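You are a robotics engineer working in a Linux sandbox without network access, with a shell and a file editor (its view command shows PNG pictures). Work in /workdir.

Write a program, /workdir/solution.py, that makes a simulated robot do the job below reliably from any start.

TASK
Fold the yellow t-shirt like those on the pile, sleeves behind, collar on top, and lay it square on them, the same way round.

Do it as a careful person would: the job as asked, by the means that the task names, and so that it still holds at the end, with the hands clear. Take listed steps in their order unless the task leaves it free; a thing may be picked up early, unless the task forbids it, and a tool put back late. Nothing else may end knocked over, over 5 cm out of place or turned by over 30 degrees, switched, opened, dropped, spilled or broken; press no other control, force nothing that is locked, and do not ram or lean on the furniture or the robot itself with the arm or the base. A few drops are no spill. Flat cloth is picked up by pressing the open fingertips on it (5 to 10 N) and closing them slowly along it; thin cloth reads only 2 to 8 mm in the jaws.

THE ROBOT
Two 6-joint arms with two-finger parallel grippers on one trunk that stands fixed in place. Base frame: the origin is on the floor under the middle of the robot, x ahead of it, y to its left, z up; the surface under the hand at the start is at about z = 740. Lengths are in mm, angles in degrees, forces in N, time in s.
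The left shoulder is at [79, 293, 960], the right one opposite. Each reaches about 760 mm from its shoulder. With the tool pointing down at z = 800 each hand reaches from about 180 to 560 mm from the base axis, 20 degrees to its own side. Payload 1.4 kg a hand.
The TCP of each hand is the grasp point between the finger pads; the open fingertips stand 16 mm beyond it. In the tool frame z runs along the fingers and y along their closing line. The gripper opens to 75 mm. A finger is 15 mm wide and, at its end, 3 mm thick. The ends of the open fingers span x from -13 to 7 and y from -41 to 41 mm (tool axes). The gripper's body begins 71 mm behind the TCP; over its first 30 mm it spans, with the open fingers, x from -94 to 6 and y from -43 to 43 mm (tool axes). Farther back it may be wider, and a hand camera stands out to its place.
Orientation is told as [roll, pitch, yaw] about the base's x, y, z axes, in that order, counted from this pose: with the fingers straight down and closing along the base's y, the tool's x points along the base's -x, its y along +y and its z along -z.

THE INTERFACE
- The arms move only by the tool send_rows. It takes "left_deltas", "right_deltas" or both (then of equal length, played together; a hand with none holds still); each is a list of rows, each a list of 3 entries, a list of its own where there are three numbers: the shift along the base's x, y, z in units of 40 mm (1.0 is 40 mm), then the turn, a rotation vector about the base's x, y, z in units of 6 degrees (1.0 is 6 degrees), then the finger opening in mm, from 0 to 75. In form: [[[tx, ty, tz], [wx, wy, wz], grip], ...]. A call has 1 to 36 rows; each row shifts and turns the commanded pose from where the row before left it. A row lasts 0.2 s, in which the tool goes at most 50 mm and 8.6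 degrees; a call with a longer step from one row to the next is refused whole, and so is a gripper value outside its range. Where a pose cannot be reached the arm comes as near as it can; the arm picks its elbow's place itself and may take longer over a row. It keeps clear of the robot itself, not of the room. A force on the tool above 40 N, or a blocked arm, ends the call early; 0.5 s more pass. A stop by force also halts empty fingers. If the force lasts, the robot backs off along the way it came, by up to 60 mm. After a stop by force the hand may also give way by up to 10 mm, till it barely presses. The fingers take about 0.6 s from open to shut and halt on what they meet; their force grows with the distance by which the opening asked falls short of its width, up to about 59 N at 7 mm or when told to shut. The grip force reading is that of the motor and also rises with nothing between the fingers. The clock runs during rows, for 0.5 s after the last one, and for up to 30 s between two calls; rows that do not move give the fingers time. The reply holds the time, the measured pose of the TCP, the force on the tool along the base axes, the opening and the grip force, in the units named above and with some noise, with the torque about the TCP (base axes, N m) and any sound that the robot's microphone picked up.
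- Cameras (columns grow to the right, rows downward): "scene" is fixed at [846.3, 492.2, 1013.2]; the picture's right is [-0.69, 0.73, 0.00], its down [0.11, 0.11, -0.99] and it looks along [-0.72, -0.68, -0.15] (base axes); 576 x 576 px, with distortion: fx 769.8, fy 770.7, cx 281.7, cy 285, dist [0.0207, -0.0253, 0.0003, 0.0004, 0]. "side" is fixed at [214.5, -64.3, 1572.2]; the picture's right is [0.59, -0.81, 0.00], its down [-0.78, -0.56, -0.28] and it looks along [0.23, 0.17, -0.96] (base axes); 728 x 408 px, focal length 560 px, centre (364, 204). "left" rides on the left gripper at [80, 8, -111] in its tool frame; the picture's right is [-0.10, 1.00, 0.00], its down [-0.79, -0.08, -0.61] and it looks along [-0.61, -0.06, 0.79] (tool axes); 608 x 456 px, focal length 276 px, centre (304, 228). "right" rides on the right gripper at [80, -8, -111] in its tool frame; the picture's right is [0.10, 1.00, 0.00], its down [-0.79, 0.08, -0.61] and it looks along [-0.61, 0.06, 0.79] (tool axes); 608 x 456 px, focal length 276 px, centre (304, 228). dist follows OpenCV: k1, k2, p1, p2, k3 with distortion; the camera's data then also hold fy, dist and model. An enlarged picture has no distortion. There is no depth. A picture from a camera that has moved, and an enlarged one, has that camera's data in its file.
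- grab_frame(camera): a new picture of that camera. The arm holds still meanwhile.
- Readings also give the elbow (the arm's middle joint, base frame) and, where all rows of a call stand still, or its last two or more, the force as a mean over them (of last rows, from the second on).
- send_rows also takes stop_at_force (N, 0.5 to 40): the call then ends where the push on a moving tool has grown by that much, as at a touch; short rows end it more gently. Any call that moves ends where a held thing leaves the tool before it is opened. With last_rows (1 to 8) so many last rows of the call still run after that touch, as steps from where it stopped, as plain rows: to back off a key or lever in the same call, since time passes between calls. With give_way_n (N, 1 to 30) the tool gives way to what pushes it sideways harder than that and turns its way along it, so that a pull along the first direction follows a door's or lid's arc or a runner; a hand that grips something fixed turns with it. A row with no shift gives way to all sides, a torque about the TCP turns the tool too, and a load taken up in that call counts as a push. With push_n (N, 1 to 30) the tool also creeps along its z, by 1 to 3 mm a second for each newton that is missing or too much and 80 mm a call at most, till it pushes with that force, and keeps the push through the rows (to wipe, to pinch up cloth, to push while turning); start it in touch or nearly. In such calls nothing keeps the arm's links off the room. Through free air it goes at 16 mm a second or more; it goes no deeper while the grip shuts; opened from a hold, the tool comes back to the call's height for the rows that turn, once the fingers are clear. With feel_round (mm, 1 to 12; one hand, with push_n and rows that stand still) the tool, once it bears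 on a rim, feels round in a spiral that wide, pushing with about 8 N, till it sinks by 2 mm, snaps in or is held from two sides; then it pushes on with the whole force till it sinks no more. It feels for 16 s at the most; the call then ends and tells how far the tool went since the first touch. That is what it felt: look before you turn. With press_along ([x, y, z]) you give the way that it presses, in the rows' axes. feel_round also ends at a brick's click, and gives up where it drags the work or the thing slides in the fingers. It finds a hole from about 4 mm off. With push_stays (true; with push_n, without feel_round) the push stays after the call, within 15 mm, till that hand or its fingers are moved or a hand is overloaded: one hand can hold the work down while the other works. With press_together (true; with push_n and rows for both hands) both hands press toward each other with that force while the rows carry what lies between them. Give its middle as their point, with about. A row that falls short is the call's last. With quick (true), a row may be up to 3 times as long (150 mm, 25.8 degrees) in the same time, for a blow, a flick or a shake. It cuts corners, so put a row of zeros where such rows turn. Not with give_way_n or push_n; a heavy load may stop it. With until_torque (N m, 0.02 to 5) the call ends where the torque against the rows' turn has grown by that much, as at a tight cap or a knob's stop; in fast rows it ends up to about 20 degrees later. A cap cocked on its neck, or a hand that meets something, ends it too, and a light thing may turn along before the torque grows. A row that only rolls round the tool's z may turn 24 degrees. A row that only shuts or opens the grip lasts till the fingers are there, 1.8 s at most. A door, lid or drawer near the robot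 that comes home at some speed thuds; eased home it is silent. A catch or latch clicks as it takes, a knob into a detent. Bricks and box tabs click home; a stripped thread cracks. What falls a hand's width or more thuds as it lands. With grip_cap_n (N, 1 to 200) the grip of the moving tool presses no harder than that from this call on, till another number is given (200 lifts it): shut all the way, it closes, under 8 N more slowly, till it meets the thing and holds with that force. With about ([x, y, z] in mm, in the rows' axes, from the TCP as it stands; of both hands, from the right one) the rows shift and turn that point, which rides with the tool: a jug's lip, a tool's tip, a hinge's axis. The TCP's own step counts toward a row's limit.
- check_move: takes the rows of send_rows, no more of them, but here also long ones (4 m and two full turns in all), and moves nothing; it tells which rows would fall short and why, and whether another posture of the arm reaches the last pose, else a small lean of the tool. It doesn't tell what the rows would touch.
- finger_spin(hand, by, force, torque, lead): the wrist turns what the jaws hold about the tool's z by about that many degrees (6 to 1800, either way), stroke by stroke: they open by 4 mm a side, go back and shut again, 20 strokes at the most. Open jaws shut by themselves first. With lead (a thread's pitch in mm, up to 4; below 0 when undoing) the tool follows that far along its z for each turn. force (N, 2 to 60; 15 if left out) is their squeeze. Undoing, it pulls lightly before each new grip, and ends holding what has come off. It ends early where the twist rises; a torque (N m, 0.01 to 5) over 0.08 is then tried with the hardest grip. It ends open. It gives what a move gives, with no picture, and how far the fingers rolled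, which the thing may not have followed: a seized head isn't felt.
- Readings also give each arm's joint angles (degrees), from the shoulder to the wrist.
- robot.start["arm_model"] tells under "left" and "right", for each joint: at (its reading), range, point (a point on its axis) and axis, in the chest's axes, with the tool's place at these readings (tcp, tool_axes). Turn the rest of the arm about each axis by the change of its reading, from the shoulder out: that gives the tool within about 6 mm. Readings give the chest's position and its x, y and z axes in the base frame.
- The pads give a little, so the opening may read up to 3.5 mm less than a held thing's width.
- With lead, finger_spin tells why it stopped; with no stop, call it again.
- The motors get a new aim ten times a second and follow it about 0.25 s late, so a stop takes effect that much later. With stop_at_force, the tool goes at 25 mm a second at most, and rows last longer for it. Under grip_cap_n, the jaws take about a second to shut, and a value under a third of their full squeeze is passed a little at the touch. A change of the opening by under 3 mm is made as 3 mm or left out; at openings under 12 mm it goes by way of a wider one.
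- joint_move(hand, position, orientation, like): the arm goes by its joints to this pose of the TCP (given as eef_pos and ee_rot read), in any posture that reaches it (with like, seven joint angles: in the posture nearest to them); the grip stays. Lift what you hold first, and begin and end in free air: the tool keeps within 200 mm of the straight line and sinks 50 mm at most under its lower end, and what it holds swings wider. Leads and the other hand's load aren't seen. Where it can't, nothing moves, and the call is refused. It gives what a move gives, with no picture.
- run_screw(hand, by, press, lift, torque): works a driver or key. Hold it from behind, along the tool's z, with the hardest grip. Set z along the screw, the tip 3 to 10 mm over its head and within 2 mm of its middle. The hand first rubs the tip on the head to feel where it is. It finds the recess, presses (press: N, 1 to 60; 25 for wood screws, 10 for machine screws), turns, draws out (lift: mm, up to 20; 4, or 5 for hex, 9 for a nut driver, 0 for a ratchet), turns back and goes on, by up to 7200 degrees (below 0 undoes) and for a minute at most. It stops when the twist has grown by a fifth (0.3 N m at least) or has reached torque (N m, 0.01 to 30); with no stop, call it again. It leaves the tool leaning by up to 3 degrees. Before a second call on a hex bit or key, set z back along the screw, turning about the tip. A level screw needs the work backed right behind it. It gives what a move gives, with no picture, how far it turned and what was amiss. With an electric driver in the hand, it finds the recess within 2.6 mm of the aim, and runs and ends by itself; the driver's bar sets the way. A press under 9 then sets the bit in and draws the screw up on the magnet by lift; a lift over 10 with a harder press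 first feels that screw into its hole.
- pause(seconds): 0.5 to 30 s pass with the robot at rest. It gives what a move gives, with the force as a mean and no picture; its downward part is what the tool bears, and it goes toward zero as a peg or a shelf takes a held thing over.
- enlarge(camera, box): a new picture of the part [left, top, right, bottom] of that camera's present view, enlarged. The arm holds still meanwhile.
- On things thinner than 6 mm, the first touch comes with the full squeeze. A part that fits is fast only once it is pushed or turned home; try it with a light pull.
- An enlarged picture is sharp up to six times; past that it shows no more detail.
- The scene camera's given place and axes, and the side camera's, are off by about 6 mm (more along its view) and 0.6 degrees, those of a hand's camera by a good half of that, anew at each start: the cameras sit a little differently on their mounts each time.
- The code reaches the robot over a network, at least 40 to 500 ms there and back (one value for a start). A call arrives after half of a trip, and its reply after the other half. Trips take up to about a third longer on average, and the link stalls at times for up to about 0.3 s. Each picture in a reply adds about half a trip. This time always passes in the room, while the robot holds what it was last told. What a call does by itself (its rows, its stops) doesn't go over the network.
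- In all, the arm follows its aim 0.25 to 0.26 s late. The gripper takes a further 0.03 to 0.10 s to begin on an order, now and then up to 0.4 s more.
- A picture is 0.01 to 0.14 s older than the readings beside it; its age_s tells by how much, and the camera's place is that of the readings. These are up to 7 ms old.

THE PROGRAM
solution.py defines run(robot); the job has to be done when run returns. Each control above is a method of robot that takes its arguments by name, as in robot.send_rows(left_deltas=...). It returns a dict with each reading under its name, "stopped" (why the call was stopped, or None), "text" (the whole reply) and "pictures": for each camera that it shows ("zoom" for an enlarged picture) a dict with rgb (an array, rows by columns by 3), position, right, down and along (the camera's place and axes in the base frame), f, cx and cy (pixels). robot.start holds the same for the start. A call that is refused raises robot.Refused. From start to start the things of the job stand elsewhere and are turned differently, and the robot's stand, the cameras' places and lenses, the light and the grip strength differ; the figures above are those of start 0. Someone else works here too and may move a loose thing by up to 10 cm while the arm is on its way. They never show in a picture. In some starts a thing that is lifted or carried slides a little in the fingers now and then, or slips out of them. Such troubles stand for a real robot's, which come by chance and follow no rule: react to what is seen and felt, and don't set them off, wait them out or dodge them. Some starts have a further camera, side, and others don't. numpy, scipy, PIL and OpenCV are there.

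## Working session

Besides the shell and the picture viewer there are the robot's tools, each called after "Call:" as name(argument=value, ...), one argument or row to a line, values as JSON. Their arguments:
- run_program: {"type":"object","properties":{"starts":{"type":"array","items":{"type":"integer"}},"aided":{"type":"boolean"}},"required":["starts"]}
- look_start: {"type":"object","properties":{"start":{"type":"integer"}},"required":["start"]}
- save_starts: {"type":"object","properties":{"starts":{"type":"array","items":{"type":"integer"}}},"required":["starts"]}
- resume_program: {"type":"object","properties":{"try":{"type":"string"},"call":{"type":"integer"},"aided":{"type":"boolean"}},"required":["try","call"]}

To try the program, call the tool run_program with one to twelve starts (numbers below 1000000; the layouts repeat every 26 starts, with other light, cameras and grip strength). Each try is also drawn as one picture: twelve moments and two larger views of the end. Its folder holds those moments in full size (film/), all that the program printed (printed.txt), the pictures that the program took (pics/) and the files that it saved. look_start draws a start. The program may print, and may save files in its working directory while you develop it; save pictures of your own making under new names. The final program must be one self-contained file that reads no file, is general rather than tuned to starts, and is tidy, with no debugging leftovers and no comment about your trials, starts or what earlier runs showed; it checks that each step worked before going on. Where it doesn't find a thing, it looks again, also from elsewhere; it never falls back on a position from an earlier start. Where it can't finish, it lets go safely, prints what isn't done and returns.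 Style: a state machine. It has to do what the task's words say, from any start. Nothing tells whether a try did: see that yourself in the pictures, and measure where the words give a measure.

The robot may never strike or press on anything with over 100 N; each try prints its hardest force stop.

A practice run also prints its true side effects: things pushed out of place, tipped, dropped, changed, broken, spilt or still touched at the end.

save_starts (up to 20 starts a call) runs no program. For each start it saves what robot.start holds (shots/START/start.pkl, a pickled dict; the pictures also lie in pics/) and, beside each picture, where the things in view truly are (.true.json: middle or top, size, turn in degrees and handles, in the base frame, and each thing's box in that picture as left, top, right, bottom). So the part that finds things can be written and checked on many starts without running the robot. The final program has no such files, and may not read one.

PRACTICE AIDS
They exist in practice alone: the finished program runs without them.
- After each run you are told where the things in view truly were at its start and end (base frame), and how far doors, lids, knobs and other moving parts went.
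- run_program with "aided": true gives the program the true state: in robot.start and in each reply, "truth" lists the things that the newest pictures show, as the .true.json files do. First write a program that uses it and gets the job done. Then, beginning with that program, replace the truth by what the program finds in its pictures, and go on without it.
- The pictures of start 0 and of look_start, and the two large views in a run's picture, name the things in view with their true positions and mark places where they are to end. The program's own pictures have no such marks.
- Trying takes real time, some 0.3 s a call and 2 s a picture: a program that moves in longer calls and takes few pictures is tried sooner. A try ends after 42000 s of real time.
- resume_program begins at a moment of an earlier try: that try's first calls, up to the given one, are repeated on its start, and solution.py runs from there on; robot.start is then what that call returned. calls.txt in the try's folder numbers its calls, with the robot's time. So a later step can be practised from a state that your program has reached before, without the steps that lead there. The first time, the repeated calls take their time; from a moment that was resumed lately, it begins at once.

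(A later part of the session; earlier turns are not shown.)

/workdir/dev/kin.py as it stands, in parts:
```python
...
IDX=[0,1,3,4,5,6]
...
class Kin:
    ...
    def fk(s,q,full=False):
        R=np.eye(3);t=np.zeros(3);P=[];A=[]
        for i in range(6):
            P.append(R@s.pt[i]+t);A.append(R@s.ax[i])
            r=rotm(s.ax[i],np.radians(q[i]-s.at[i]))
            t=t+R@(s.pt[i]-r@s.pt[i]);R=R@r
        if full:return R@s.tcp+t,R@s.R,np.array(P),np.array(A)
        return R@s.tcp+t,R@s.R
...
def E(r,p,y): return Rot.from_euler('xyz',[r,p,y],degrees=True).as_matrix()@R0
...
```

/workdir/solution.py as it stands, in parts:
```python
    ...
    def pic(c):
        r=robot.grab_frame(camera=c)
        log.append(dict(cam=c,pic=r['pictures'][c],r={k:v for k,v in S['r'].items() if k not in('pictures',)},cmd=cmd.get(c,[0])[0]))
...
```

View /workdir/dev/v.jpg

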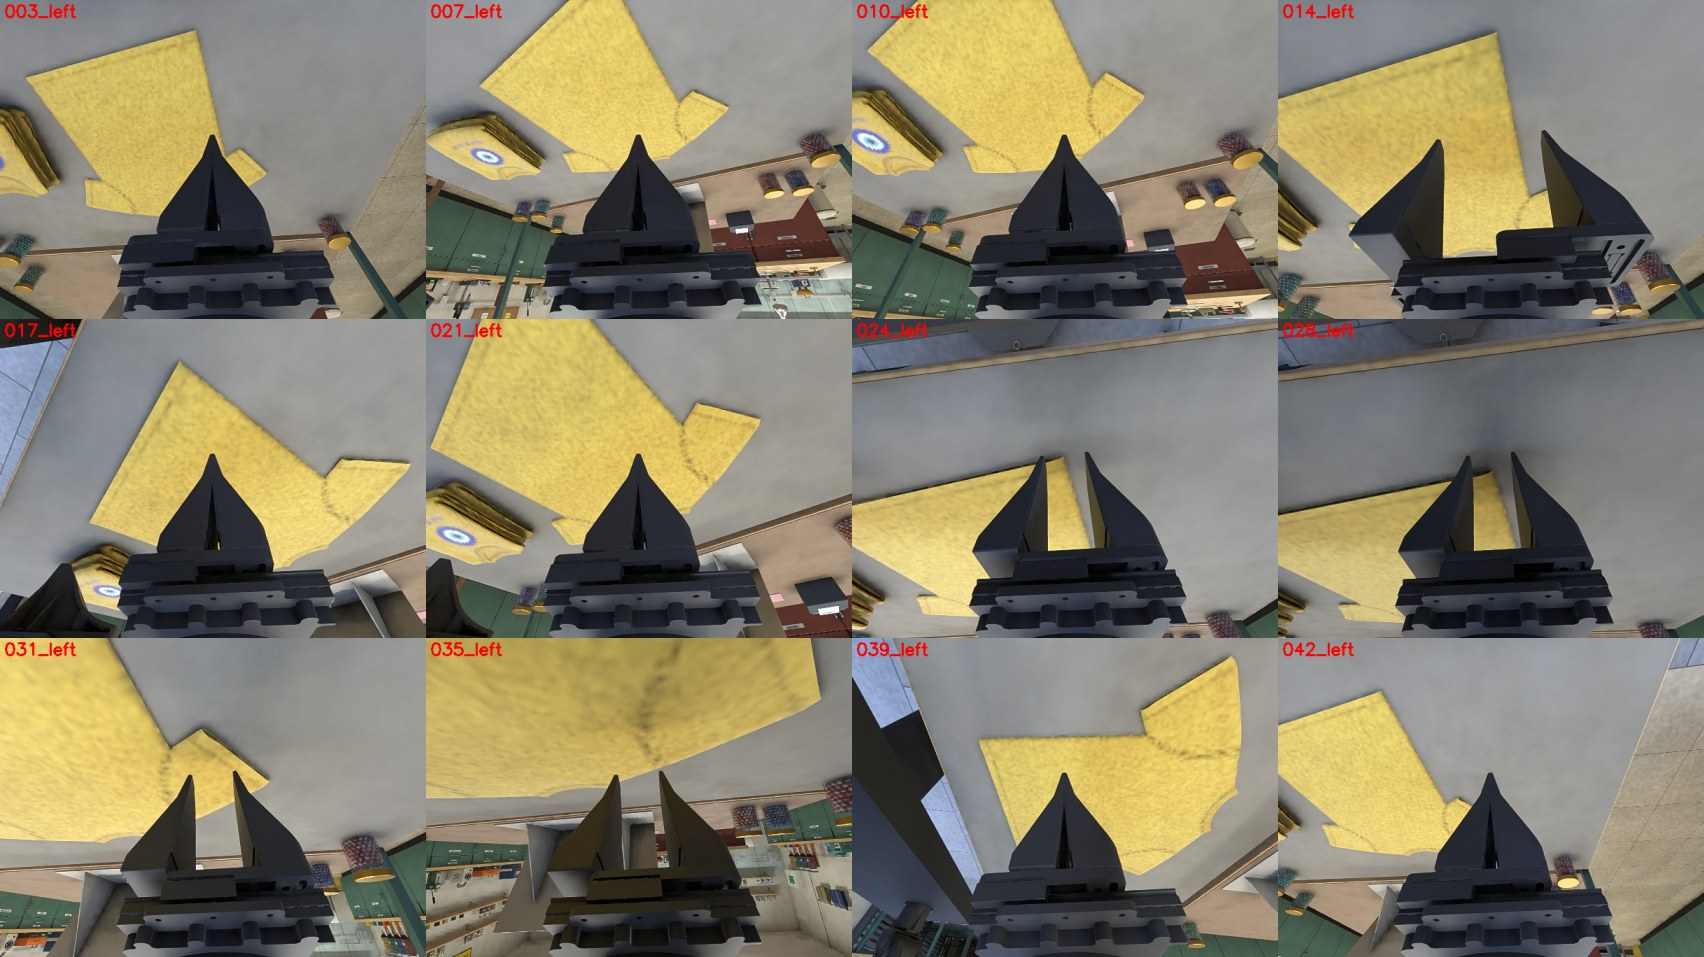

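```bash
cd /workdir; python3 -c "
import pickle
L=pickle.load(open('runs/005_start0/log.pkl','rb'))
for i in (0,12,14): print(L['log'][i]['r']['text'],'\n')
"; cat runs/005_start0/calls.txt | head -30 | tr '\n' ';'
cat > dev/camfit.py <<'E'
import pickle,json,numpy as np,cv2,sys,glob
from scipy.spatial.transform import Rotation as Rot
from scipy.optimize import least_squares
half=[(0,166.5),(260,166.5),(249,202),(338,260),(405,147),(441,62),(450,55),(438,30),(434,0)]
TPL=np.array(half+[(u,-v) for u,v in half[-2::-1]],float)
def yellow(rgb):
    f=cv2.GaussianBlur(rgb,(0,0),0.8).astype(np.float32)
    return (np.minimum(f[...,0],f[...,1]*1.25)-f[...,2])/(f.max(2)+25)
def proj(pos,R,c,P):
    d=(P-pos)@R
    return np.stack([c['cx']+c['f']*d[:,0]/d[:,2],c['cy']+c['f']*d[:,1]/d[:,2]],-1),d[:,2]
def samples(t):
    c=np.array(t['own_corners']);h=(c[0]+c[1])/2;u=np.array(t['neck'])-h;u/=np.linalg.norm(u);v=np.array([-u[1],u[0],0])
    P=[];T=[]
    for a,b in zip(TPL,np.roll(TPL,-1,0)):
        L=np.linalg.norm(b-a)
        if L<30 or min(a[0],b[0])>430: continue
        for s in np.arange(6,L-5,4):
            p=a+(b-a)*s/L;P.append(h+p[0]*u+p[1]*v);T.append(((b-a)[0]*u+(b-a)[1]*v)/L)
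    return np.array(P),np.array(T)
def matches(pic,Y,V,pos,R,P,T,w):
    q,z=proj(pos,R,pic,P);q2,_=proj(pos,R,pic,P+np.cross([0,0,1],T)*1.0)
    q3,_=proj(pos,R,pic,P+T);t=q3-q;t/=np.linalg.norm(t,axis=1)[:,None];n=np.c_[-t[:,1],t[:,0]];n*=np.sign(((q2-q)*n).sum(1))[:,None]
    s=np.arange(-w-3,w+3.1,0.5)
    X=(q[:,None]+n[:,None]*s[None,:,None]).astype(np.float32)
    y=cv2.remap(Y,X[...,0]-.5,X[...,1]-.5,cv2.INTER_LINEAR,borderValue=np.nan);v=cv2.remap(V,X[...,0]-.5,X[...,1]-.5,cv2.INTER_LINEAR)
    g=y[:,:-12]-y[:,12:];g[~np.isfinite(g)]=0; g[v[:,12:]<62]=0
    out=[]
    for i in range(len(P)):
        if z[i]<20: continue
        k=np.argmax(g[i])
        if g[i,k]<0.22: continue
        seg=y[i,k:k+13];m=(seg[0]+seg[-1])/2;j=np.argmax(seg<m)
        off=s[k+j-1]+0.5*(seg[j-1]-m)/(seg[j-1]-seg[j])
        out.append((i,*(q[i]+n[i]*off),*n[i]))
    return np.array(out)
def fit(pic,t,free_pos=6.):
    Y=yellow(pic['rgb']);V=cv2.GaussianBlur(pic['rgb'],(0,0),1).max(2).astype(np.float32)
    P,T=samples(t);R=np.c_[pic['right'],pic['down'],pic['along']];R=Rot.from_matrix(R).as_matrix();x=np.zeros(6)
    for w in (35,25,12,6,3,3):
        M=matches(pic,Y,V,pic['position']+x[3:],Rot.from_rotvec(x[:3],degrees=True).as_matrix()@R,P,T,w)
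        if len(M)<20:return None
        def res(x):
            q,_=proj(pic['position']+x[3:],Rot.from_rotvec(x[:3],degrees=True).as_matrix()@R,pic,P[M[:,0].astype(int)])
            return np.r_[((q-M[:,1:3])*M[:,3:5]).sum(1),x[3:]/(free_pos if w<10 else 1)]
        r=least_squares(res,x,loss='cauchy',f_scale=max(0.7,w/5));x=r.x
    return x,len(M),np.median(np.abs(r.fun[:-3])),M,P
if __name__=='__main__':
    np.set_printoptions(precision=1,suppress=True,linewidth=200,formatter={'float':lambda v:'%6.1f'%v})
    for d in sys.argv[1:]:
        L=pickle.load(open(d+'/log.pkl','rb'));t=L['start']['truth'][0]
        print(d)
        for h in ('left','right'):
          for e in [dict(cam=h,pic=L['start']['pictures'][h],r=L['start'])]+L['log']:
            if e['cam']!=h: continue
            f=fit(e['pic'],t)
            if f is None: print('none');continue
            x=f[0];p=np.array(e['r'][h+'_eef_pos']);Re=Rot.from_rotvec(x[:3],degrees=True).as_matrix()
            tcp=e['pic']['position']+x[3:]+Re@(p-e['pic']['position'])-p
            print(h[0],p,np.array(e['r'][h+'_ee_rot']),'rot',x[:3],'cam',x[3:],'tcp',tcp,f[1],'%.2f'%f[2])
E
python3 dev/camfit.py runs/005_start0 runs/005_start26 runs/005_start4
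```

```text
clock: 1.7
left_eef_pos: [334.4, 164.7, 1017.5]
left_ee_rot: [-0.2, -0.1, -0.9]
left_ft_force: [-0.7, 1.6, -0.5]
left_wrist_torque: [-0.01, -0.06, -0.05]
left_finger_gap: 0.0
left_gripper_force: 39.0
left_joint angles: [23.0, 17.1, 0.0, 76.3, 86.5, 89.8, 22.2]
left_elbow: [150.0, 261.9, 1212.0]
left hand out of reach, approached as far as the arm can: row 3 (row 3: joint 4 at its end (1 is at the shoulder); short by 17.0 mm and 0.0 degrees)
right_eef_pos: [307.8, -124.5, 1017.7]
right_ee_rot: [0.2, 0.8, 0.1]
right_ft_force: [-1.4, 0.4, -1.6]
right_wrist_torque: [0.03, -0.06, -0.05]
right_finger_gap: 0.0
right_gripper_force: 45.3
right_joint angles: [30.7, 16.4, 0.0, 77.3, 86.8, 89.4, 30.6]
right_elbow: [141.1, -252.0, 1213.1]
right hand out of reach, approached as far as the arm can: row 3 (row 3: joint 4 at its end (1 is at the shoulder); short by 30.0 mm and 0.0 degrees)
left joints allow a turn about the tool's z of: [150.0, -90.0]
right joints allow a turn about the tool's z of: [90.0, -160.0]
chest position: [-0.1, -0.1, 960.2]
chest axes: [[1.0, 0.0, 0.0], [0.0, 1.0, 0.0], [0.0, 0.0, 1.0]] 

clock: 21.8
left_eef_pos: [241.4, 149.1, 797.2]
left_ee_rot: [0.0, -2.8, -2.5]
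left_ft_force: [1.7, -1.6, -1.4]
left_wrist_torque: [0.01, 0.09, -0.04]
left_finger_gap: 30.0
left_gripper_force: 0.1
left_joint angles: [35.1, 13.8, 0.0, 134.6, 29.3, 91.6, 32.6]
left_elbow: [128.1, 251.9, 1216.0]
right_eef_pos: [223.7, -110.8, 797.8]
right_ee_rot: [0.3, -2.8, 2.6]
right_ft_force: [2.2, 2.2, -1.0]
right_wrist_torque: [0.0, 0.06, -0.03]
right_finger_gap: 30.0
right_gripper_force: 0.1
right_joint angles: [43.5, 15.4, 0.0, 132.1, 30.1, 91.6, 40.9]
right_elbow: [125.0, -238.0, 1214.1]
left joints allow a turn about the tool's z of: [110.0, -80.0]
right joints allow a turn about the tool's z of: [70.0, -100.0]
chest position: [-0.1, -0.1, 960.2]
chest axes: [[1.0, 0.0, 0.0], [0.0, 1.0, 0.0], [0.0, 0.0, 1.0]] 

clock: 24.4
left_eef_pos: [244.2, 147.1, 766.7]
left_ee_rot: [-0.8, -4.1, -1.6]
left_ft_force: [0.5, 0.2, 1.8]
left_wrist_torque: [0.02, 0.04, 0.0]
left_finger_gap: 30.0
left_gripper_force: 0.1
left_joint angles: [35.0, 19.0, 0.0, 137.3, 19.9, 91.6, 33.3]
left_elbow: [146.9, 238.8, 1210.2]
left hand out of reach, approached as far as the arm can: row 2 (row 2: the arm would meet the robot's body; short by 22.0 mm and 0.0 degrees)
right_eef_pos: [225.5, -108.9, 766.4]
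right_ee_rot: [1.2, -3.8, 1.9]
right_ft_force: [-0.5, 0.2, 1.9]
right_wrist_torque: [0.0, 0.08, -0.01]
right_finger_gap: 30.0
right_gripper_force: 0.0
right_joint angles: [43.6, 20.6, 0.0, 134.9, 20.9, 91.6, 41.5]
right_elbow: [142.1, -221.9, 1207.0]
right hand out of reach, approached as far as the arm can: row 2 (row 2: the arm would meet the robot's body; short by 21.0 mm and 0.0 degrees)
left joints allow a turn about the tool's z of: [110.0, -80.0]
right joints allow a turn about the tool's z of: [70.0, -90.0]
chest position: [-0.1, -0.1, 960.2]
chest axes: [[1.0, 0.0, 0.0], [0.0, 1.0, 0.0], [0.0, 0.0, 1.0]] 

1 0.2 s check_move;2 1.7 s send_rows;3 2.2 s grab_frame;4 2.8 s grab_frame;5 5.1 s send_rows;6 5.5 s grab_frame;7 6.2 s grab_frame;8 7.9 s send_rows;9 8.3 s grab_frame;10 8.9 s grab_frame;11 11.3 s send_rows;12 11.8 s grab_frame;13 12.4 s grab_frame;14 14.9 s send_rows;15 15.4 s grab_frame;16 16.0 s grab_frame;17 18.1 s send_rows;18 18.5 s grab_frame;19 19.1 s grab_frame;20 21.8 s send_rows;21 22.2 s grab_frame;22 22.8 s grab_frame;23 24.4 s send_rows;24 24.8 s grab_frame;25 25.4 s grab_frame;26 28.5 s send_rows;27 28.9 s grab_frame;28 29.5 s grab_frame;29 31.7 s send_rows;30 32.1 s grab_frame;runs/005_start0
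l [ 355.3  172.5  951.8] [  -0.3   -0.4   -0.4] rot [   0.8    2.4    1.2] cam [  10.0   -0.9    0.6] tcp [   5.5    2.4   -2.8] 305 0.19
l [ 334.4  164.7 1017.5] [  -0.2   -0.1   -0.9] rot [   1.9    2.3    1.3] cam [  12.0   -7.8    6.0] tcp [   7.4   -2.2    2.5] 335 0.16
l [ 325.1  166.4 1023.6] [  -0.9  -18.7  -19.1] rot [   0.9    2.5    1.2] cam [   7.8   -1.9    0.1] tcp [   5.2    1.5   -5.0] 333 0.25
l [ 424.4  155.8 1038.4] [  -0.1  -13.4  -16.0] rot [   0.9    2.6    0.8] cam [  11.4   -2.7    0.7] tcp [   7.4    0.3   -4.6] 303 0.31
l [ 320.1  133.5  865.5] [  -0.3   -3.3   -2.3] rot [   1.1    2.0    1.2] cam [   7.4    1.0   -1.2] tcp [   3.8    4.8   -4.3] 194 0.06
l [ 322.5  134.0  867.6] [   0.0   -4.3  -40.1] rot [   1.0    1.2    1.4] cam [   3.7    1.1   -5.2] tcp [   3.0    4.6   -7.6] 268 0.14
l [ 445.6  157.7  921.6] [   0.3   -6.0  -31.2] rot [   1.1    2.7    0.9] cam [  11.4   -2.7    0.8] tcp [   7.2    0.5   -3.8] 289 0.29
l [ 241.4  149.1  797.2] [   0.0   -2.8   -2.5] rot [   2.1    2.3    1.9] cam [   4.9   -2.5    6.1] tcp [   0.7    4.2    2.5] 208 0.26
l [ 244.2  147.1  766.7] [  -0.8   -4.1   -1.6] rot [   2.2    2.2    1.9] cam [   3.3   -2.6    7.5] tcp [  -0.7    4.3    4.0] 184 0.26
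l [ 515.0  228.0  807.9] [  -0.3  -21.2   -1.0] rot [   0.0    1.2    1.7] cam [   8.5   -6.6   -9.5] tcp [   7.1   -3.2  -12.0] 108 0.29
l [ 586.3  151.8  802.5] [   0.5  -38.6   -2.8] rot [   0.5    0.4    1.4] cam [   4.8    1.1  -10.3] tcp [   4.8    4.5  -11.3] 96 0.18
l [ 412.4  209.8  928.2] [  -2.2   -4.5  -80.0] rot [   1.1    1.5    1.3] cam [   0.9   -3.6   -4.6] tcp [   0.2   -1.6   -6.4] 285 0.26
l [ 300.5  337.6  989.4] [  -0.9   -4.9   -2.8] rot [   0.2    2.7    0.9] cam [   9.9   -5.4   13.2] tcp [   5.0   -3.6    9.0] 268 0.20
r [ 314.1 -104.7  977.7] [   0.6    0.2    0.7] rot [  -4.2    0.1   -1.2] cam [   1.9    5.8    3.5] tcp [   1.9   -4.0    3.0] 341 0.23
r [ 307.8 -124.5 1017.7] [   0.2    0.8    0.1] rot [  -5.5   -0.4   -1.5] cam [  -2.4   17.4    7.5] tcp [  -1.6    4.7    7.7] 277 0.18
r [ 307.1 -127.4 1024.1] [   1.0  -18.7   19.4] rot [  -3.2    0.6   -2.4] cam [  -0.8    0.9    3.2] tcp [   0.2   -7.8   -0.2] 370 0.20
r [ 403.1 -118.5 1036.8] [   0.5  -12.6   16.0] rot [  -3.6    1.0   -1.4] cam [   2.2    4.0    4.9] tcp [   1.4   -4.6    0.8] 304 0.31
r [ 304.6  -89.8  866.4] [   0.4   -3.4    2.4] rot [  -4.4   -0.2   -1.7] cam [   0.0    5.6    3.8] tcp [   0.5   -5.1    3.6] 270 0.23
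r [ 301.0  -94.5  866.1] [   0.3   -3.5   40.4] rot [  -3.3   -0.7   -1.5] cam [  -0.9   -4.2    3.1] tcp [   2.1  -12.1    0.4] 268 0.17
r [ 426.2 -119.3  921.8] [   0.2   -5.5   31.2] rot [  -4.1    1.1   -1.5] cam [   1.1    5.8    8.8] tcp [   0.4   -3.7    3.8] 310 0.32
r [ 223.7 -110.8  797.8] [   0.3   -2.8    2.6] rot [  -4.7   -0.9   -2.4] cam [  -2.8    8.5    4.6] tcp [  -0.9   -3.8    5.5] 186 0.29
r [ 225.5 -108.9  766.4] [   1.2   -3.8    1.9] rot [  -4.7    5.5    6.1] cam [   0.0    0.0   -0.0] tcp [ -11.7   -0.2   -8.8] 53 0.19
r [ 494.6 -189.4  845.5] [   0.9  -20.5    1.0] rot [  -2.0    0.7   -2.5] cam [   5.3   10.0  -10.0] tcp [   4.7    2.4  -11.7] 111 0.17
r [ 567.9 -108.9  841.2] [  -0.3  -38.0    3.0] rot [  -1.2    0.7   -3.4] cam [   3.2    4.9   -9.7] tcp [   3.3   -3.6  -11.5] 112 0.21
r [ 394.0 -172.0  928.0] [   2.0   -3.5   80.4] rot [  -4.3    0.8   -1.4] cam [   0.6    0.6    9.1] tcp [   1.2   -7.5    2.8] 278 0.27
r [ 282.0 -300.7  991.2] [   1.2   -4.8    2.8] rot [  -3.1    2.5   -1.4] cam [   1.8    7.1   11.3] tcp [  -2.6   -0.8    6.8] 278 0.20
runs/005_start26
l [ 288.9  166.4  993.7] [  -0.7    0.0   -0.2] rot [   0.9    1.3    1.0] cam [   9.6    4.2   -6.0] tcp [   7.2    7.3   -7.8] 296 0.12
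l [ 293.2  164.8 1031.9] [  -1.1   -0.6   -0.2] rot [   1.0    1.7    1.0] cam [  12.8    3.2   -3.3] tcp [   9.7    6.6   -5.8] 326 0.18
l [ 292.0  164.2 1032.7] [  -1.1  -18.7  -19.1] rot [   1.2    2.0    1.1] cam [  11.8    0.6   -1.7] tcp [   9.8    4.3   -6.1] 339 0.19
l [ 388.6  156.7 1047.5] [  -0.4  -11.2  -15.9] rot [   1.1    1.9    0.7] cam [  13.0   -0.2   -1.4] tcp [  10.1    2.9   -5.3] 315 0.21
l [ 292.3  132.2  878.7] [  -0.3   -2.3   -1.9] rot [   1.5    1.6    1.1] cam [  10.7    4.4   -2.7] tcp [   7.8    8.8   -5.1] 187 0.08
l [ 289.8  132.6  878.0] [  -0.4   -3.1  -40.0] rot [   1.0    0.5    1.2] cam [   7.7    3.2   -8.4] tcp [   8.0    6.3   -9.9] 256 0.16
l [ 416.5  157.5  931.2] [  -0.1   -5.2  -31.0] rot [   1.1    1.8    0.8] cam [  12.6   -0.6   -1.5] tcp [  10.0    2.4   -4.7] 289 0.25
l [ 211.3  151.0  807.2] [  -0.5   -2.2   -1.8] rot [   2.0    1.8    1.6] cam [   9.1    2.0    1.4] tcp [   6.0    8.2   -1.4] 191 0.30
none
l [ 484.4  226.3  807.3] [  -0.7  -20.1   -0.7] rot [   0.5    0.8    1.6] cam [  12.7   -3.3  -10.1] tcp [  11.9    0.4  -11.7] 116 0.30
l [ 555.5  149.7  802.0] [   0.0  -37.6   -2.5] rot [   0.6    0.6    1.7] cam [  12.8    5.6   -9.8] tcp [  12.7    9.9  -11.4] 116 0.20
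l [ 381.0  207.9  929.3] [  -2.3   -3.4  -80.1] rot [   0.8    1.3    1.2] cam [   6.6   -4.9   -5.7] tcp [   5.9   -3.4   -6.9] 279 0.27
l [ 270.9  335.9  990.1] [  -1.3   -4.4   -2.6] rot [   0.1    2.0    0.9] cam [  10.6   -2.9    6.4] tcp [   7.2   -1.4    3.4] 266 0.21
r [ 307.9 -123.5 1003.1] [   0.6    0.2    0.7] rot [  -4.5    0.1   -0.8] cam [   6.9    5.2   -1.5] tcp [   6.7   -4.5   -2.1] 343 0.21
r [ 305.1 -131.0 1019.8] [   0.2    1.0    0.4] rot [  -5.7   -0.4   -1.0] cam [   1.7   16.3    2.0] tcp [   2.6    3.7    2.2] 270 0.19
r [ 303.9 -132.2 1024.8] [   0.9  -18.6   19.5] rot [  -3.5    0.2   -2.1] cam [   4.3    2.4   -1.2] tcp [   5.6   -6.2   -4.3] 368 0.17
r [ 393.9 -123.7 1040.2] [   0.3  -11.3   16.6] rot [  -3.9    0.7   -1.2] cam [   5.6    5.3    0.0] tcp [   5.2   -3.4   -3.5] 307 0.27
r [ 300.1  -97.7  869.2] [   0.6   -3.5    2.5] rot [  -4.6   -0.3   -1.3] cam [   4.8    5.4   -1.0] tcp [   5.5   -5.1   -1.1] 270 0.17
r [ 298.6 -101.3  869.5] [   0.4   -4.1   40.6] rot [  -3.6   -1.1   -1.2] cam [   2.6   -0.7   -1.5] tcp [   5.8   -8.8   -4.2] 266 0.15
r [ 421.2 -125.4  920.0] [   0.2   -5.6   31.6] rot [  -4.4    0.8   -1.1] cam [   4.5    8.2    4.1] tcp [   4.0   -1.3   -0.9] 304 0.28
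r [ 217.2 -116.4  798.0] [   0.6   -3.2    2.5] rot [  -5.4   -1.4   -2.6] cam [   2.1   15.9   -3.1] tcp [   4.9    2.2   -1.5] 132 0.24
none
r [ 488.8 -192.2  845.6] [   0.9  -20.5    1.3] rot [  -2.4    0.9   -2.0] cam [  10.4   10.5  -10.8] tcp [   9.6    3.3  -13.0] 109 0.16
r [ 560.8 -119.9  844.9] [  -0.7  -38.2    3.3] rot [  -1.7    0.8   -3.3] cam [   9.2    6.3  -10.1] tcp [   9.3   -2.2  -12.1] 108 0.23
r [ 389.3 -176.6  928.8] [   2.3   -3.6   80.7] rot [  -4.2    0.1   -1.0] cam [  -0.8    5.1    3.1] tcp [   0.5   -2.8   -3.1] 281 0.28
r [ 275.6 -302.0  992.0] [   1.3   -5.4    2.8] rot [  -3.3    2.3   -1.2] cam [   5.2    7.9    4.6] tcp [   1.2   -0.2    0.4] 271 0.25
runs/005_start4
l [ 354.8  171.2  951.7] [  -0.8    0.0   -0.5] rot [   0.9    4.3    3.5] cam [  12.0    0.4    5.9] tcp [   3.9    6.8    0.1] 225 0.53
l [ 328.1  166.1 1019.4] [  -0.5    0.8   -0.5] rot [   0.6    4.1    3.3] cam [  15.6    4.2    2.2] tcp [   7.6    9.7   -3.2] 257 0.42
l [ 324.8  165.5 1025.4] [  -1.2  -19.0  -18.9] rot [   0.4    4.2    3.0] cam [   3.1    4.2    2.3] tcp [  -0.6   10.0   -5.3] 277 0.40
l [ 418.8  155.1 1040.4] [  -0.5  -13.1  -16.3] rot [   0.0    4.3    3.2] cam [  10.3    4.4   -1.1] tcp [   5.0    9.8   -8.4] 236 0.63
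l [ 318.7  131.4  868.6] [  -0.7   -3.4   -2.4] rot [   2.0    4.0    3.8] cam [   6.8   -1.2    9.0] tcp [  -0.3    8.0    2.9] 172 0.30
l [ 318.3  134.4  868.3] [  -0.2   -4.0  -40.1] rot [   1.9    2.9    3.7] cam [  -0.2    6.6    5.4] tcp [  -1.8   14.2    0.3] 275 0.22
l [ 442.5  158.7  922.8] [   0.1   -5.9  -31.2] rot [   0.4    4.3    3.3] cam [   7.6    4.5   -0.3] tcp [   2.6    9.5   -6.2] 220 0.58
l [ 236.7  152.5  798.4] [  -0.4   -2.8   -2.5] rot [   3.2    3.3    4.1] cam [   0.6   -4.1   14.4] tcp [  -5.4    7.9    9.4] 162 0.29
l [ 239.4  149.8  766.4] [  -1.0   -4.0   -1.9] rot [   3.3    2.6    5.9] cam [ -23.7   -7.4   14.2] tcp [ -28.1    7.4   10.1] 159 0.25
l [ 512.8  227.6  810.4] [  -0.5  -21.1   -1.1] rot [  -1.0    2.2    4.0] cam [  -2.6   -5.8   -5.8] tcp [  -5.0    0.9  -10.1] 95 0.26
l [ 583.2  151.4  805.5] [   0.6  -38.5   -3.2] rot [   2.4    3.5    8.5] cam [   0.6  -35.0   -0.9] tcp [  -1.5  -14.0   -9.1] 57 0.10
l [ 409.4  210.3  931.8] [  -2.5   -4.5  -80.1] rot [   0.8    3.3    3.7] cam [   1.0    9.5   -1.7] tcp [   0.6   11.1   -3.2] 293 0.31
l [ 297.9  338.2  993.8] [  -1.2   -5.4   -2.9] rot [  -1.1    3.5    3.0] cam [   4.2   -5.8    7.9] tcp [  -1.7   -3.1    2.7] 276 0.32
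r [ 315.3 -102.3  951.7] [   0.6    0.2    0.6] rot [  -0.8    0.6    0.6] cam [   9.3    1.6   -2.7] tcp [   8.1    1.0   -3.6] 226 0.39
r [ 306.5 -128.5 1019.0] [   0.2    0.8   -0.1] rot [  -2.0   -0.0    0.6] cam [   3.8   11.8    3.1] tcp [   3.8    8.8    2.9] 302 0.28
r [ 307.0 -131.4 1025.8] [   1.0  -18.6   19.1] rot [  -0.8    0.1    0.5] cam [   6.3    1.2   -1.8] tcp [   5.7    1.0   -2.7] 285 0.35
r [ 400.4 -120.6 1039.3] [   0.5  -12.6   16.2] rot [  -0.1    0.9    0.7] cam [  13.8   -1.1   -8.2] tcp [  11.9   -0.2   -9.8] 237 0.60
r [ 302.6  -95.8  870.4] [   0.5   -3.5    2.3] rot [  -1.0    0.6    0.2] cam [   7.9    1.9   -0.4] tcp [   6.7    0.4   -1.5] 183 0.31
r [ 301.0 -100.6  870.1] [   0.4   -4.0   40.2] rot [  -0.9   -0.6    0.3] cam [   2.0    1.3   -3.5] tcp [   2.7   -0.0   -3.9] 274 0.19
r [ 423.3 -124.2  922.3] [   0.0   -5.7   31.4] rot [  -0.2    0.9    0.6] cam [  10.8    0.9   -8.4] tcp [   8.6    1.3   -9.8] 223 0.49
r [ 220.2 -118.7  798.0] [  -0.1   -2.9    2.7] rot [  -2.3    0.1    0.4] cam [   7.8    4.3    7.0] tcp [   7.4    0.7    6.5] 125 0.22
none
r [ 493.6 -193.3  846.5] [   0.9  -20.6    0.9] rot [  -0.3   -1.1   -0.6] cam [   0.9    6.5  -13.1] tcp [   2.5    5.0  -11.0] 106 0.28
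r [ 564.8 -118.3  844.1] [  -0.4  -38.2    2.8] rot [  -3.7    0.1   -3.6] cam [   2.0   28.4   -0.2] tcp [   2.5   17.9   -0.9] 55 0.19
r [ 392.2 -178.5  932.0] [   1.8   -3.6   80.0] rot [  -0.7   -0.3    0.3] cam [   1.5    3.2   -4.6] tcp [   1.6    2.0   -5.6] 281 0.29
r [ 279.7 -302.5  993.1] [   1.0   -4.9    3.1] rot [  -0.9   -0.9    0.5] cam [  -4.2    6.8   -6.3] tcp [  -2.6    6.1   -5.0] 280 0.27
```

```bash
cd /workdir/dev; cat > globfit.py <<'E'
import pickle,numpy as np,sys,os
from camfit import *
from kin import *
import camfit
if not os.path.exists('gf.pkl'):
    D=[]
    for d in sorted(glob.glob('/workdir/runs/005_*')):
        L=pickle.load(open(d+'/log.pkl','rb'));t=L['start']['truth'][0]
        for h in ('left','right'):
            k=Kin(L['start'],h);V=[];prev=None
            for i,e in enumerate([dict(cam=h,pic=L['start']['pictures'][h],r=L['start'])]+[e for e in L['log'] if e['cam']==h]):
                q=np.array(e['r'][h+'_joint angles'])[IDX]
                dirn=np.zeros(6) if prev is None else np.sign(q-prev)*(abs(q-prev)>0.5);prev=q
                f=fit(e['pic'],t)
                if f is None or f[1]<90 or i==9: continue
                pic={a:b for a,b in e['pic'].items() if a!='rgb'}
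                V.append(dict(q=q,dirn=dirn,pic=pic,M=f[3][::2],P=f[4],p=np.array(e['r'][h+'_eef_pos']),R=E(*e['r'][h+'_ee_rot']),i=i))
            D.append(dict(d=d,h=h,k=k,V=V,t=t))
    pickle.dump(D,open('gf.pkl','wb'))
D=pickle.load(open('gf.pkl','rb'))
def frame(t):
    c=np.array(t['own_corners']);h=(c[0]+c[1])/2;u=np.array(t['neck'])-h;u/=np.linalg.norm(u);return h,u,np.array([-u[1],u[0],0])
for a in D:
    h,u,v=frame(a['t'])
    for w in a['V']:
        p,R,P,A=a['k'].fk(w['q'],True);w['fk']=(p,R,P,A)
        com=[(P[1]+P[2])/2,(P[2]+P[3])/2,P[4],P[5]+(p-P[5])*0.1]; m=[1.0,0.9,0.5,0.9];first=[1,2,3,5]
        w['tau']=np.array([sum(mm*A[j]@np.cross(c-P[j],[0,0,-9.81]) for c,mm,f in zip(com,m,first) if f>=j)/1000 for j in range(6)])
        X=w['P'][w['M'][:,0].astype(int)];uv=np.c_[(X-h)@u,(X-h)@v];w['X']=X
        # barycentric weights on the template's vertices
        W=np.zeros((len(X),9));uv2=np.c_[uv[:,0],abs(uv[:,1])];H=np.array(half,float)
        for n,pt in enumerate(uv2):
            if abs(pt[0])<0.5: w.setdefault('hem',[]).append(n);continue
            best=None
            for j in range(8):
                e=H[j+1]-H[j];s=np.clip((pt-H[j])@e/(e@e),0,1);dd=np.linalg.norm(H[j]+s*e-pt)
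                if best is None or dd<best[0]:best=(dd,j,s)
            W[n,best[1]]=1-best[2];W[n,best[1]+1]=best[2]
        w['W']=W;w['sg']=np.sign(uv[:,1]);w['uv']=(u,v)
def true_tool(a,w,x,g):
    p,R,P,A=w['fk'];dq=x[:6]+g[:6]*w['tau']+g[6:12]*w['dirn']+g[12:18]*np.tanh(w['tau']/0.15)
    p2,R2=a['k'].fk(w['q']+dq);Re=R2@R.T
    return p2-p,Re
def res1(a,x,g):
    out=[]
    for w in a['V']:
        dp,Re=true_tool(a,w,x,g);pic=w['pic']
        Rc=np.c_[pic['right'],pic['down'],pic['along']];pos=pic['position']+w['R']@x[9:12]
        Rc=w['R']@Rot.from_rotvec(x[6:9],degrees=True).as_matrix()@w['R'].T@Rc
        pos=w['p']+dp+x[12:15]+Re@(pos-w['p']);Rc=Re@Rc
        dT=w['W']@g[18:36].reshape(9,2);X=w['X']+dT[:,:1]*w['uv'][0]+(dT[:,1]*w['sg'])[:,None]*w['uv'][1]+[0,0,g[36]]
        q,_=proj(pos,Rc,dict(pic,f=pic['f']*(1+x[15]/100)),X)
        out.append(((q-w['M'][:,1:3])*w['M'][:,3:5]).sum(1))
    return np.concatenate(out)
if __name__=='__main__':
  np.set_printoptions(linewidth=220,formatter={'float':lambda v:'%5.2f'%v})
  for name,gs,xs in [('offs',[0]*18,[3]*6+[.4]*3+[3]*3+[0]*3+[0]),('grav',[1]*6+[0]*12,[3]*6+[.4]*3+[3]*3+[0]*3+[0]),('grav+trans',[1]*6+[0]*12,[3]*6+[.4]*3+[3]*3+[20]*3+[0]),('all',[1]*18,[3]*6+[.4]*3+[3]*3+[20]*3+[1])]:
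    gs=np.r_[gs,[3]*18,2]+1e-6;xs=np.array(xs)+1e-6;g=np.zeros(37);X=np.zeros((len(D),16));n=len(D)
    for it in range(6):
        H=np.eye(16*n+37);b=-np.r_[(X/xs).ravel(),g/gs];rs=[]
        for i,a in enumerate(D):
            r=res1(a,X[i],g);J=[]
            for j in range(16): e=np.zeros(16);e[j]=xs[j]*1e-3;J.append((res1(a,X[i]+e,g)-r)/1e-3 if xs[j]>1e-5 else 0*r)
            for j in range(37): e=np.zeros(37);e[j]=gs[j]*1e-3;J.append((res1(a,X[i],g+e)-r)/1e-3 if gs[j]>1e-5 else 0*r)
            J=np.array(J).T;wt=1/(1+(r/(1.5 if it>1 else 20))**2)/4;ix=np.r_[16*i:16*i+16,16*n:16*n+37]
            H[np.ix_(ix,ix)]+=J.T@(J*wt[:,None]);b[ix]-=J.T@(r*wt);rs.append(np.median(abs(r)))
        d=np.linalg.solve(H,b);X+=d[:16*n].reshape(n,16)*xs;g+=d[16*n:]*gs
    print(name,np.array(rs));print(g[:18],'\n',np.array(half)+g[18:36].reshape(9,2),g[36]) if name=='all' else print(g[:6])
    for a,x in zip(D,X):print(a['d'][-8:],a['h'][0],x)
E
time python3 globfit.py
```

```text
offs [ 0.88  0.76  0.97  0.75  1.04  0.58  1.09  0.72  0.86  0.83  0.97  0.85]
[ 0.00  0.00  0.00  0.00  0.00  0.00]
5_start0 l [-0.77  1.00 -0.67  1.45 -0.42  0.52  0.17  0.67 -0.01 -8.13  2.68 -1.84  0.00  0.00  0.00  0.00]
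5_start0 r [ 0.33  1.40 -0.88  1.66  3.24  1.72 -0.47  0.52 -0.05 -2.83 -2.95 -11.60  0.00  0.00  0.00  0.00]
_start26 l [-0.81  1.09 -1.21  2.00 -0.39  0.22 -0.09  0.11 -0.15 -9.47  5.39  1.61  0.00  0.00  0.00  0.00]
_start26 r [ 0.39  1.64 -1.39  2.05  3.23  1.37 -0.07  0.28 -0.01 -6.14 -1.80 -5.92  0.00  0.00  0.00  0.00]
_start30 l [-1.85  2.34 -0.44  1.46 -0.92  1.67  0.15  0.52 -0.22 -0.35  6.04 -12.45  0.00  0.00  0.00  0.00]
_start30 r [-0.39  1.07 -0.73  0.23  0.25 -0.71 -0.77 -0.19  0.15  3.48 -5.94 -2.87  0.00  0.00  0.00  0.00]
5_start4 l [-1.55  1.39 -0.25  1.84 -0.96  2.09  0.20  0.57 -0.16 -1.32  6.45 -6.98  0.00  0.00  0.00  0.00]
5_start4 r [-0.12  0.95 -0.56  0.11  0.36 -0.68 -0.52  0.05 -0.01 -2.29 -2.25 -2.10  0.00  0.00  0.00  0.00]
_start52 l [-0.80  1.11 -1.06  1.87 -0.47  0.45  0.65  0.04  0.05 -0.91  1.14 -2.36  0.00  0.00  0.00  0.00]
_start52 r [ 0.52  1.58 -1.45  2.16  3.25  1.71 -0.13  0.59 -0.02 -4.32 -1.74 -9.18  0.00  0.00  0.00  0.00]
_start78 l [-0.85  0.97 -0.59  1.38 -0.62  0.63 -0.04  0.40 -0.05 -4.12  2.52 -7.93  0.00  0.00  0.00  0.00]
_start78 r [ 0.31  1.58 -1.02  1.60  3.31  1.36 -0.27  0.55 -0.06 -10.10 -0.02 -5.87  0.00  0.00  0.00  0.00]
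grav [ 0.63  0.59  0.67  0.55  0.92  0.71  0.98  0.78  0.63  0.56  0.79  0.65]
[ 0.00 -0.15 -0.03  0.71  1.68 -0.05]
5_start0 l [-0.66  3.91 -1.86  1.51 -0.04  0.56  0.59  0.07 -0.08 -2.36  5.28  5.38  0.00  0.00  0.00  0.00]
5_start0 r [ 0.53  4.15 -2.12  1.85  3.51  1.96 -0.78 -0.06  0.02  3.38 -4.95 -3.03  0.00  0.00  0.00  0.00]
_start26 l [-0.76  3.82 -2.20  1.92 -0.11  0.25  0.23 -0.44 -0.19 -3.84  7.44  8.90  0.00  0.00  0.00  0.00]
_start26 r [ 0.61  4.35 -2.69  2.31  3.51  1.63 -0.37 -0.32  0.07  0.17 -3.62  3.29  0.00  0.00  0.00  0.00]
_start30 l [-1.49  5.06 -1.62  1.48 -0.48  1.93  0.63  0.05 -0.36  5.15  9.65 -4.29  0.00  0.00  0.00  0.00]
_start30 r [-0.21  3.72 -1.97  0.42  0.55 -0.48 -1.13 -0.68  0.21  9.16 -8.79  6.38  0.00  0.00  0.00  0.00]
5_start4 l [-1.33  4.16 -1.25  1.61 -0.46  2.24  0.62  0.17 -0.25  3.30  8.64  0.25  0.00  0.00  0.00  0.00]
5_start4 r [ 0.26  3.97 -1.80 -0.04  0.81 -0.36 -0.89 -0.36  0.14  3.79 -6.01  4.09  0.00  0.00  0.00  0.00]
_start52 l [-0.72  3.80 -2.04  1.81 -0.16  0.49  0.99 -0.55 -0.00  5.03  3.18  5.15  0.00  0.00  0.00  0.00]
_start52 r [ 0.70  4.24 -2.48  2.19  3.53  1.91 -0.45  0.02  0.03  1.59 -3.77 -1.04  0.00  0.00  0.00  0.00]
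_start78 l [-0.85  3.76 -1.17  0.89 -0.23  0.54  0.35 -0.15 -0.11  0.96  4.41 -2.94  0.00  0.00  0.00  0.00]
_start78 r [ 0.49  4.32 -2.15  1.71  3.52  1.64 -0.56 -0.02 -0.03 -4.27 -2.18  2.20  0.00  0.00  0.00  0.00]
grav+trans [ 0.57  0.33  0.44  0.32  0.53  0.47  0.53  0.53  0.46  0.34  0.55  0.37]
[ 0.00  0.06 -0.14  0.56 -0.15 -0.02]
5_start0 l [-0.56 -1.80  2.68  1.43 -0.18  0.68  0.08  0.07 -0.02 -1.88  0.71  1.33 16.14 -4.10 -2.65  0.00]
5_start0 r [ 0.98 -1.16  2.02  1.77  3.46  2.19 -0.48  0.05  0.12  4.32 -1.90 -3.77 15.42  4.06  1.06  0.00]
_start26 l [-0.46 -1.95  3.03  1.29 -0.35  0.40 -0.21 -0.35 -0.10 -3.79  3.11  2.37 18.45 -2.95 -2.03  0.00]
_start26 r [ 1.04 -1.05  1.62  2.12  3.43  1.92 -0.11 -0.16  0.07  0.52 -0.99  1.71 15.53  3.91  0.49  0.00]
_start30 l [-0.07 -0.47  1.81  2.77 -0.40  3.31  0.17 -0.04 -0.17  7.88  3.84 -7.53 22.80  0.43 -3.44  0.00]
_start30 r [ 0.09 -0.52  1.17  0.18  0.56 -0.17 -0.67 -0.28  0.14  7.09 -5.75  2.29  8.04  3.87  1.36  0.00]
5_start4 l [-0.17 -0.85  2.01  2.82 -0.26  3.22  0.25 -0.24 -0.21  8.37  4.22 -2.47 22.39 -1.09 -1.17  0.00]
5_start4 r [ 0.24 -0.43  1.32 -0.02  0.77 -0.29 -0.50 -0.13  0.05  2.27 -3.09  4.23  8.16  4.86  4.02  0.00]
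_start52 l [-0.41 -1.89  2.91  1.36 -0.35  0.67  0.57 -0.46  0.06  5.28 -1.25 -0.58 17.97 -2.87 -2.08  0.00]
_start52 r [ 0.96 -1.13  1.84  2.02  3.41  1.99 -0.20  0.14  0.05  2.25 -1.16 -2.73 15.81  4.55  0.69  0.00]
_start78 l [-0.64 -2.07  3.65  0.83 -0.33  0.70 -0.02 -0.23 -0.05  2.48  0.56 -5.69 19.33 -3.83 -0.93  0.00]
_start78 r [ 1.03 -1.08  2.02  1.79  3.45  1.96 -0.26 -0.03  0.05 -2.33  1.01  3.43 16.81  4.67  2.36  0.00]
all [ 0.36  0.31  0.31  0.33  0.45  0.43  0.41  0.42  0.39  0.30  0.41  0.27]
[ 0.00  0.07 -0.14  0.02  0.06 -0.01 -0.10 -0.06 -0.01 -0.13 -0.14 -0.03  0.00 -0.40  0.57  0.87 -0.04 -0.05] 
 [[ 4.85 167.72]
 [263.08 167.84]
 [247.86 205.89]
 [342.86 265.92]
 [404.83 156.32]
 [441.64 62.85]
 [450.00 55.00]
 [438.00 30.00]
 [434.00  0.00]] 0.08151885109727167
5_start0 l [-0.64 -0.79  0.93  1.21 -0.15  0.63 -0.05  0.07 -0.01 -1.69  0.28  2.00 12.02 -2.81 -1.91 -0.02]
5_start0 r [ 0.97 -0.17  0.18  1.60  3.70  2.30 -0.46  0.12  0.08  2.23 -1.42 -3.32  9.96  2.52 -0.36 -0.52]
_start26 l [-0.57 -0.89  1.06  1.29 -0.24  0.35 -0.29 -0.38 -0.09 -4.01  3.16  2.76 13.29 -2.21 -2.50  0.08]
_start26 r [ 0.98 -0.01 -0.45  2.18  3.68  1.94 -0.09 -0.18  0.07 -0.39 -0.75  1.73  9.76  3.01 -1.34 -0.11]
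_start30 l [-0.13  0.28  0.38  2.38 -0.26  3.37 -0.05  0.07 -0.17  5.48  2.62 -4.63 18.46  1.10 -2.03 -0.89]
_start30 r [ 0.13  0.20 -0.46  0.01  0.81 -0.01 -0.55 -0.14  0.12  4.68 -4.81  5.45  3.26  2.02  2.12 -0.66]
5_start4 l [-0.56 -0.27  0.94  2.20 -0.35  2.95 -0.04 -0.13 -0.15  6.39  2.30 -1.80 17.99 -0.37 -0.13 -0.36]
5_start4 r [ 0.13  0.20 -0.28 -0.18  0.91 -0.31 -0.38 -0.09  0.04  0.95 -2.56  5.36  3.18  3.65  3.54 -0.18]
_start52 l [-0.52 -0.79  1.10  1.15 -0.23  0.63  0.50 -0.41  0.05  3.74 -1.26  0.10 12.59 -2.21 -2.38 -0.39]
_start52 r [ 0.94 -0.07 -0.05  1.86  3.67  2.04 -0.20  0.21  0.06 -0.16 -0.92 -2.26  9.77  3.51 -0.75 -0.58]
_start78 l [-0.82 -1.04  1.79  0.67 -0.26  0.59 -0.15 -0.17 -0.02  1.44  0.26 -4.96 14.19 -3.60 -1.58 -0.46]
_start78 r [ 1.03 -0.15  0.04  1.82  3.71  2.09 -0.26  0.00 -0.00 -3.91  0.94  3.06 11.26  3.59 -0.38 -0.24]
real	0m30.609s
user	0m48.107s
sys	0m0.393s
```

```bash
cd /workdir; cat > solution.py <<'E'
import numpy as np, time, re
from scipy.spatial.transform import Rotation as Rot
def run(robot):
    st=robot.start
    def chk(T):
        a={}
        for h,ps in T.items():
            p=np.array(st[h+'_eef_pos']);R=Rot.from_euler('xyz',st[h+'_ee_rot'],degrees=True);rows=[]
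            for q,e in ps:
                R2=Rot.from_euler('xyz',e,degrees=True) if not isinstance(e,Rot) else e
                rows.append([((np.array(q)-p)/40).tolist(),((R2*R.inv()).as_rotvec(degrees=True)/6).tolist(),30]);p=np.array(q);R=R2
            a[h+'_deltas']=rows
        return robot.check_move(**a)['text']
    out=[]
    for y in (150,):
      for z in (756,780,820,870):
        for e in ([0,0,0],[0,10,0],[0,20,0],[0,-15,0],[0,0,-45],[0,0,-90],[0,0,45],[0,0,80],[0,0,-135]):
            t=chk({'left':[([380,y,z],e),([80,y,z],e)]})
            m=re.search(r'row (\d): (.*?)short by ([\d.]+)',t)
            out.append(f'{y} {z} {e} '+(f'row{m[1]} {m[2][:30]} x={80+float(m[3]):.0f}' if m else t))
    for y in (-100,0,300):
        t=chk({'left':[([330,y+0.,850],[0,0,0]),([330,y,756],[0,0,0]),([80,y,756],[0,0,0])],'right':[([300,-450,900],[0,0,0])]*3});out.append(f'{y} '+t)
    for e in (0,45,-45,90,-90):
        t=chk({'left':[([350,150,760],[0,0,-e]),([350,0,760],[0,0,-e])],'right':[([350,-150,760],[0,0,e]),([350,0,760],[0,0,e])]});out.append(f'meet {e} '+t)
    for x,p in ((560,-15),(620,-25)):
      for yaw in (0,60,90):
        t=chk({'left':[([x,240,800],[0,p,0]),([x,240,760],[0,p,0]),([x,100,860],[0,p-10,0]),([x,-50,770],[0,p-25,0])],
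           'right':[([x-300,0,800],[0,0,yaw]),([x-300,160,760],[0,0,yaw]),([x-300,90,810],[0,0,yaw]),([x-300,20,770],[0,0,yaw])]});out.append(f'fold {x} {yaw} '+t)
    open('out.txt','w').write('\n'.join(out))
E
```

```text
(no output)
```

Call:
run_program(
  starts=[0],
  aided=true,
)

```text
start 0: the program ran to its end; ended at 21 s after 50 calls; force stops 0; side effects: none; picture: runs/006_start0/film.png
truly, at the start (base frame, mm): yellow t-shirt middle [519.0, 19.0, 742.0], its own corners (two of the hem, then the upper outer ends) [[313.0, -179.0, 742.0], [266.0, 151.0, 742.0], [597.0, 285.0, 743.0], [668.0, -215.0, 743.0]], the middle of its top edge [720.0, 47.0, 742.0], 100% lying open; folded yellow t-shirt middle [456.0, -316.0, 792.0], turned -99.0 degrees; folded yellow t-shirt middle [458.0, -329.0, 771.0], turned -98.0 degrees; folded yellow t-shirt middle [464.0, -325.0, 750.0], turned -100.0 degrees
truly, at the end (base frame, mm): yellow t-shirt middle [519.0, 19.0, 742.0], its own corners (two of the hem, then the upper outer ends) [[313.0, -179.0, 742.0], [266.0, 151.0, 742.0], [597.0, 285.0, 743.0], [668.0, -215.0, 743.0]], the middle of its top edge [720.0, 47.0, 742.0], 100% lying open; folded yellow t-shirt middle [456.0, -316.0, 792.0], turned -99.0 degrees; folded yellow t-shirt middle [458.0, -329.0, 771.0], turned -98.0 degrees; folded yellow t-shirt middle [464.0, -325.0, 750.0], turned -100.0 degrees
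```

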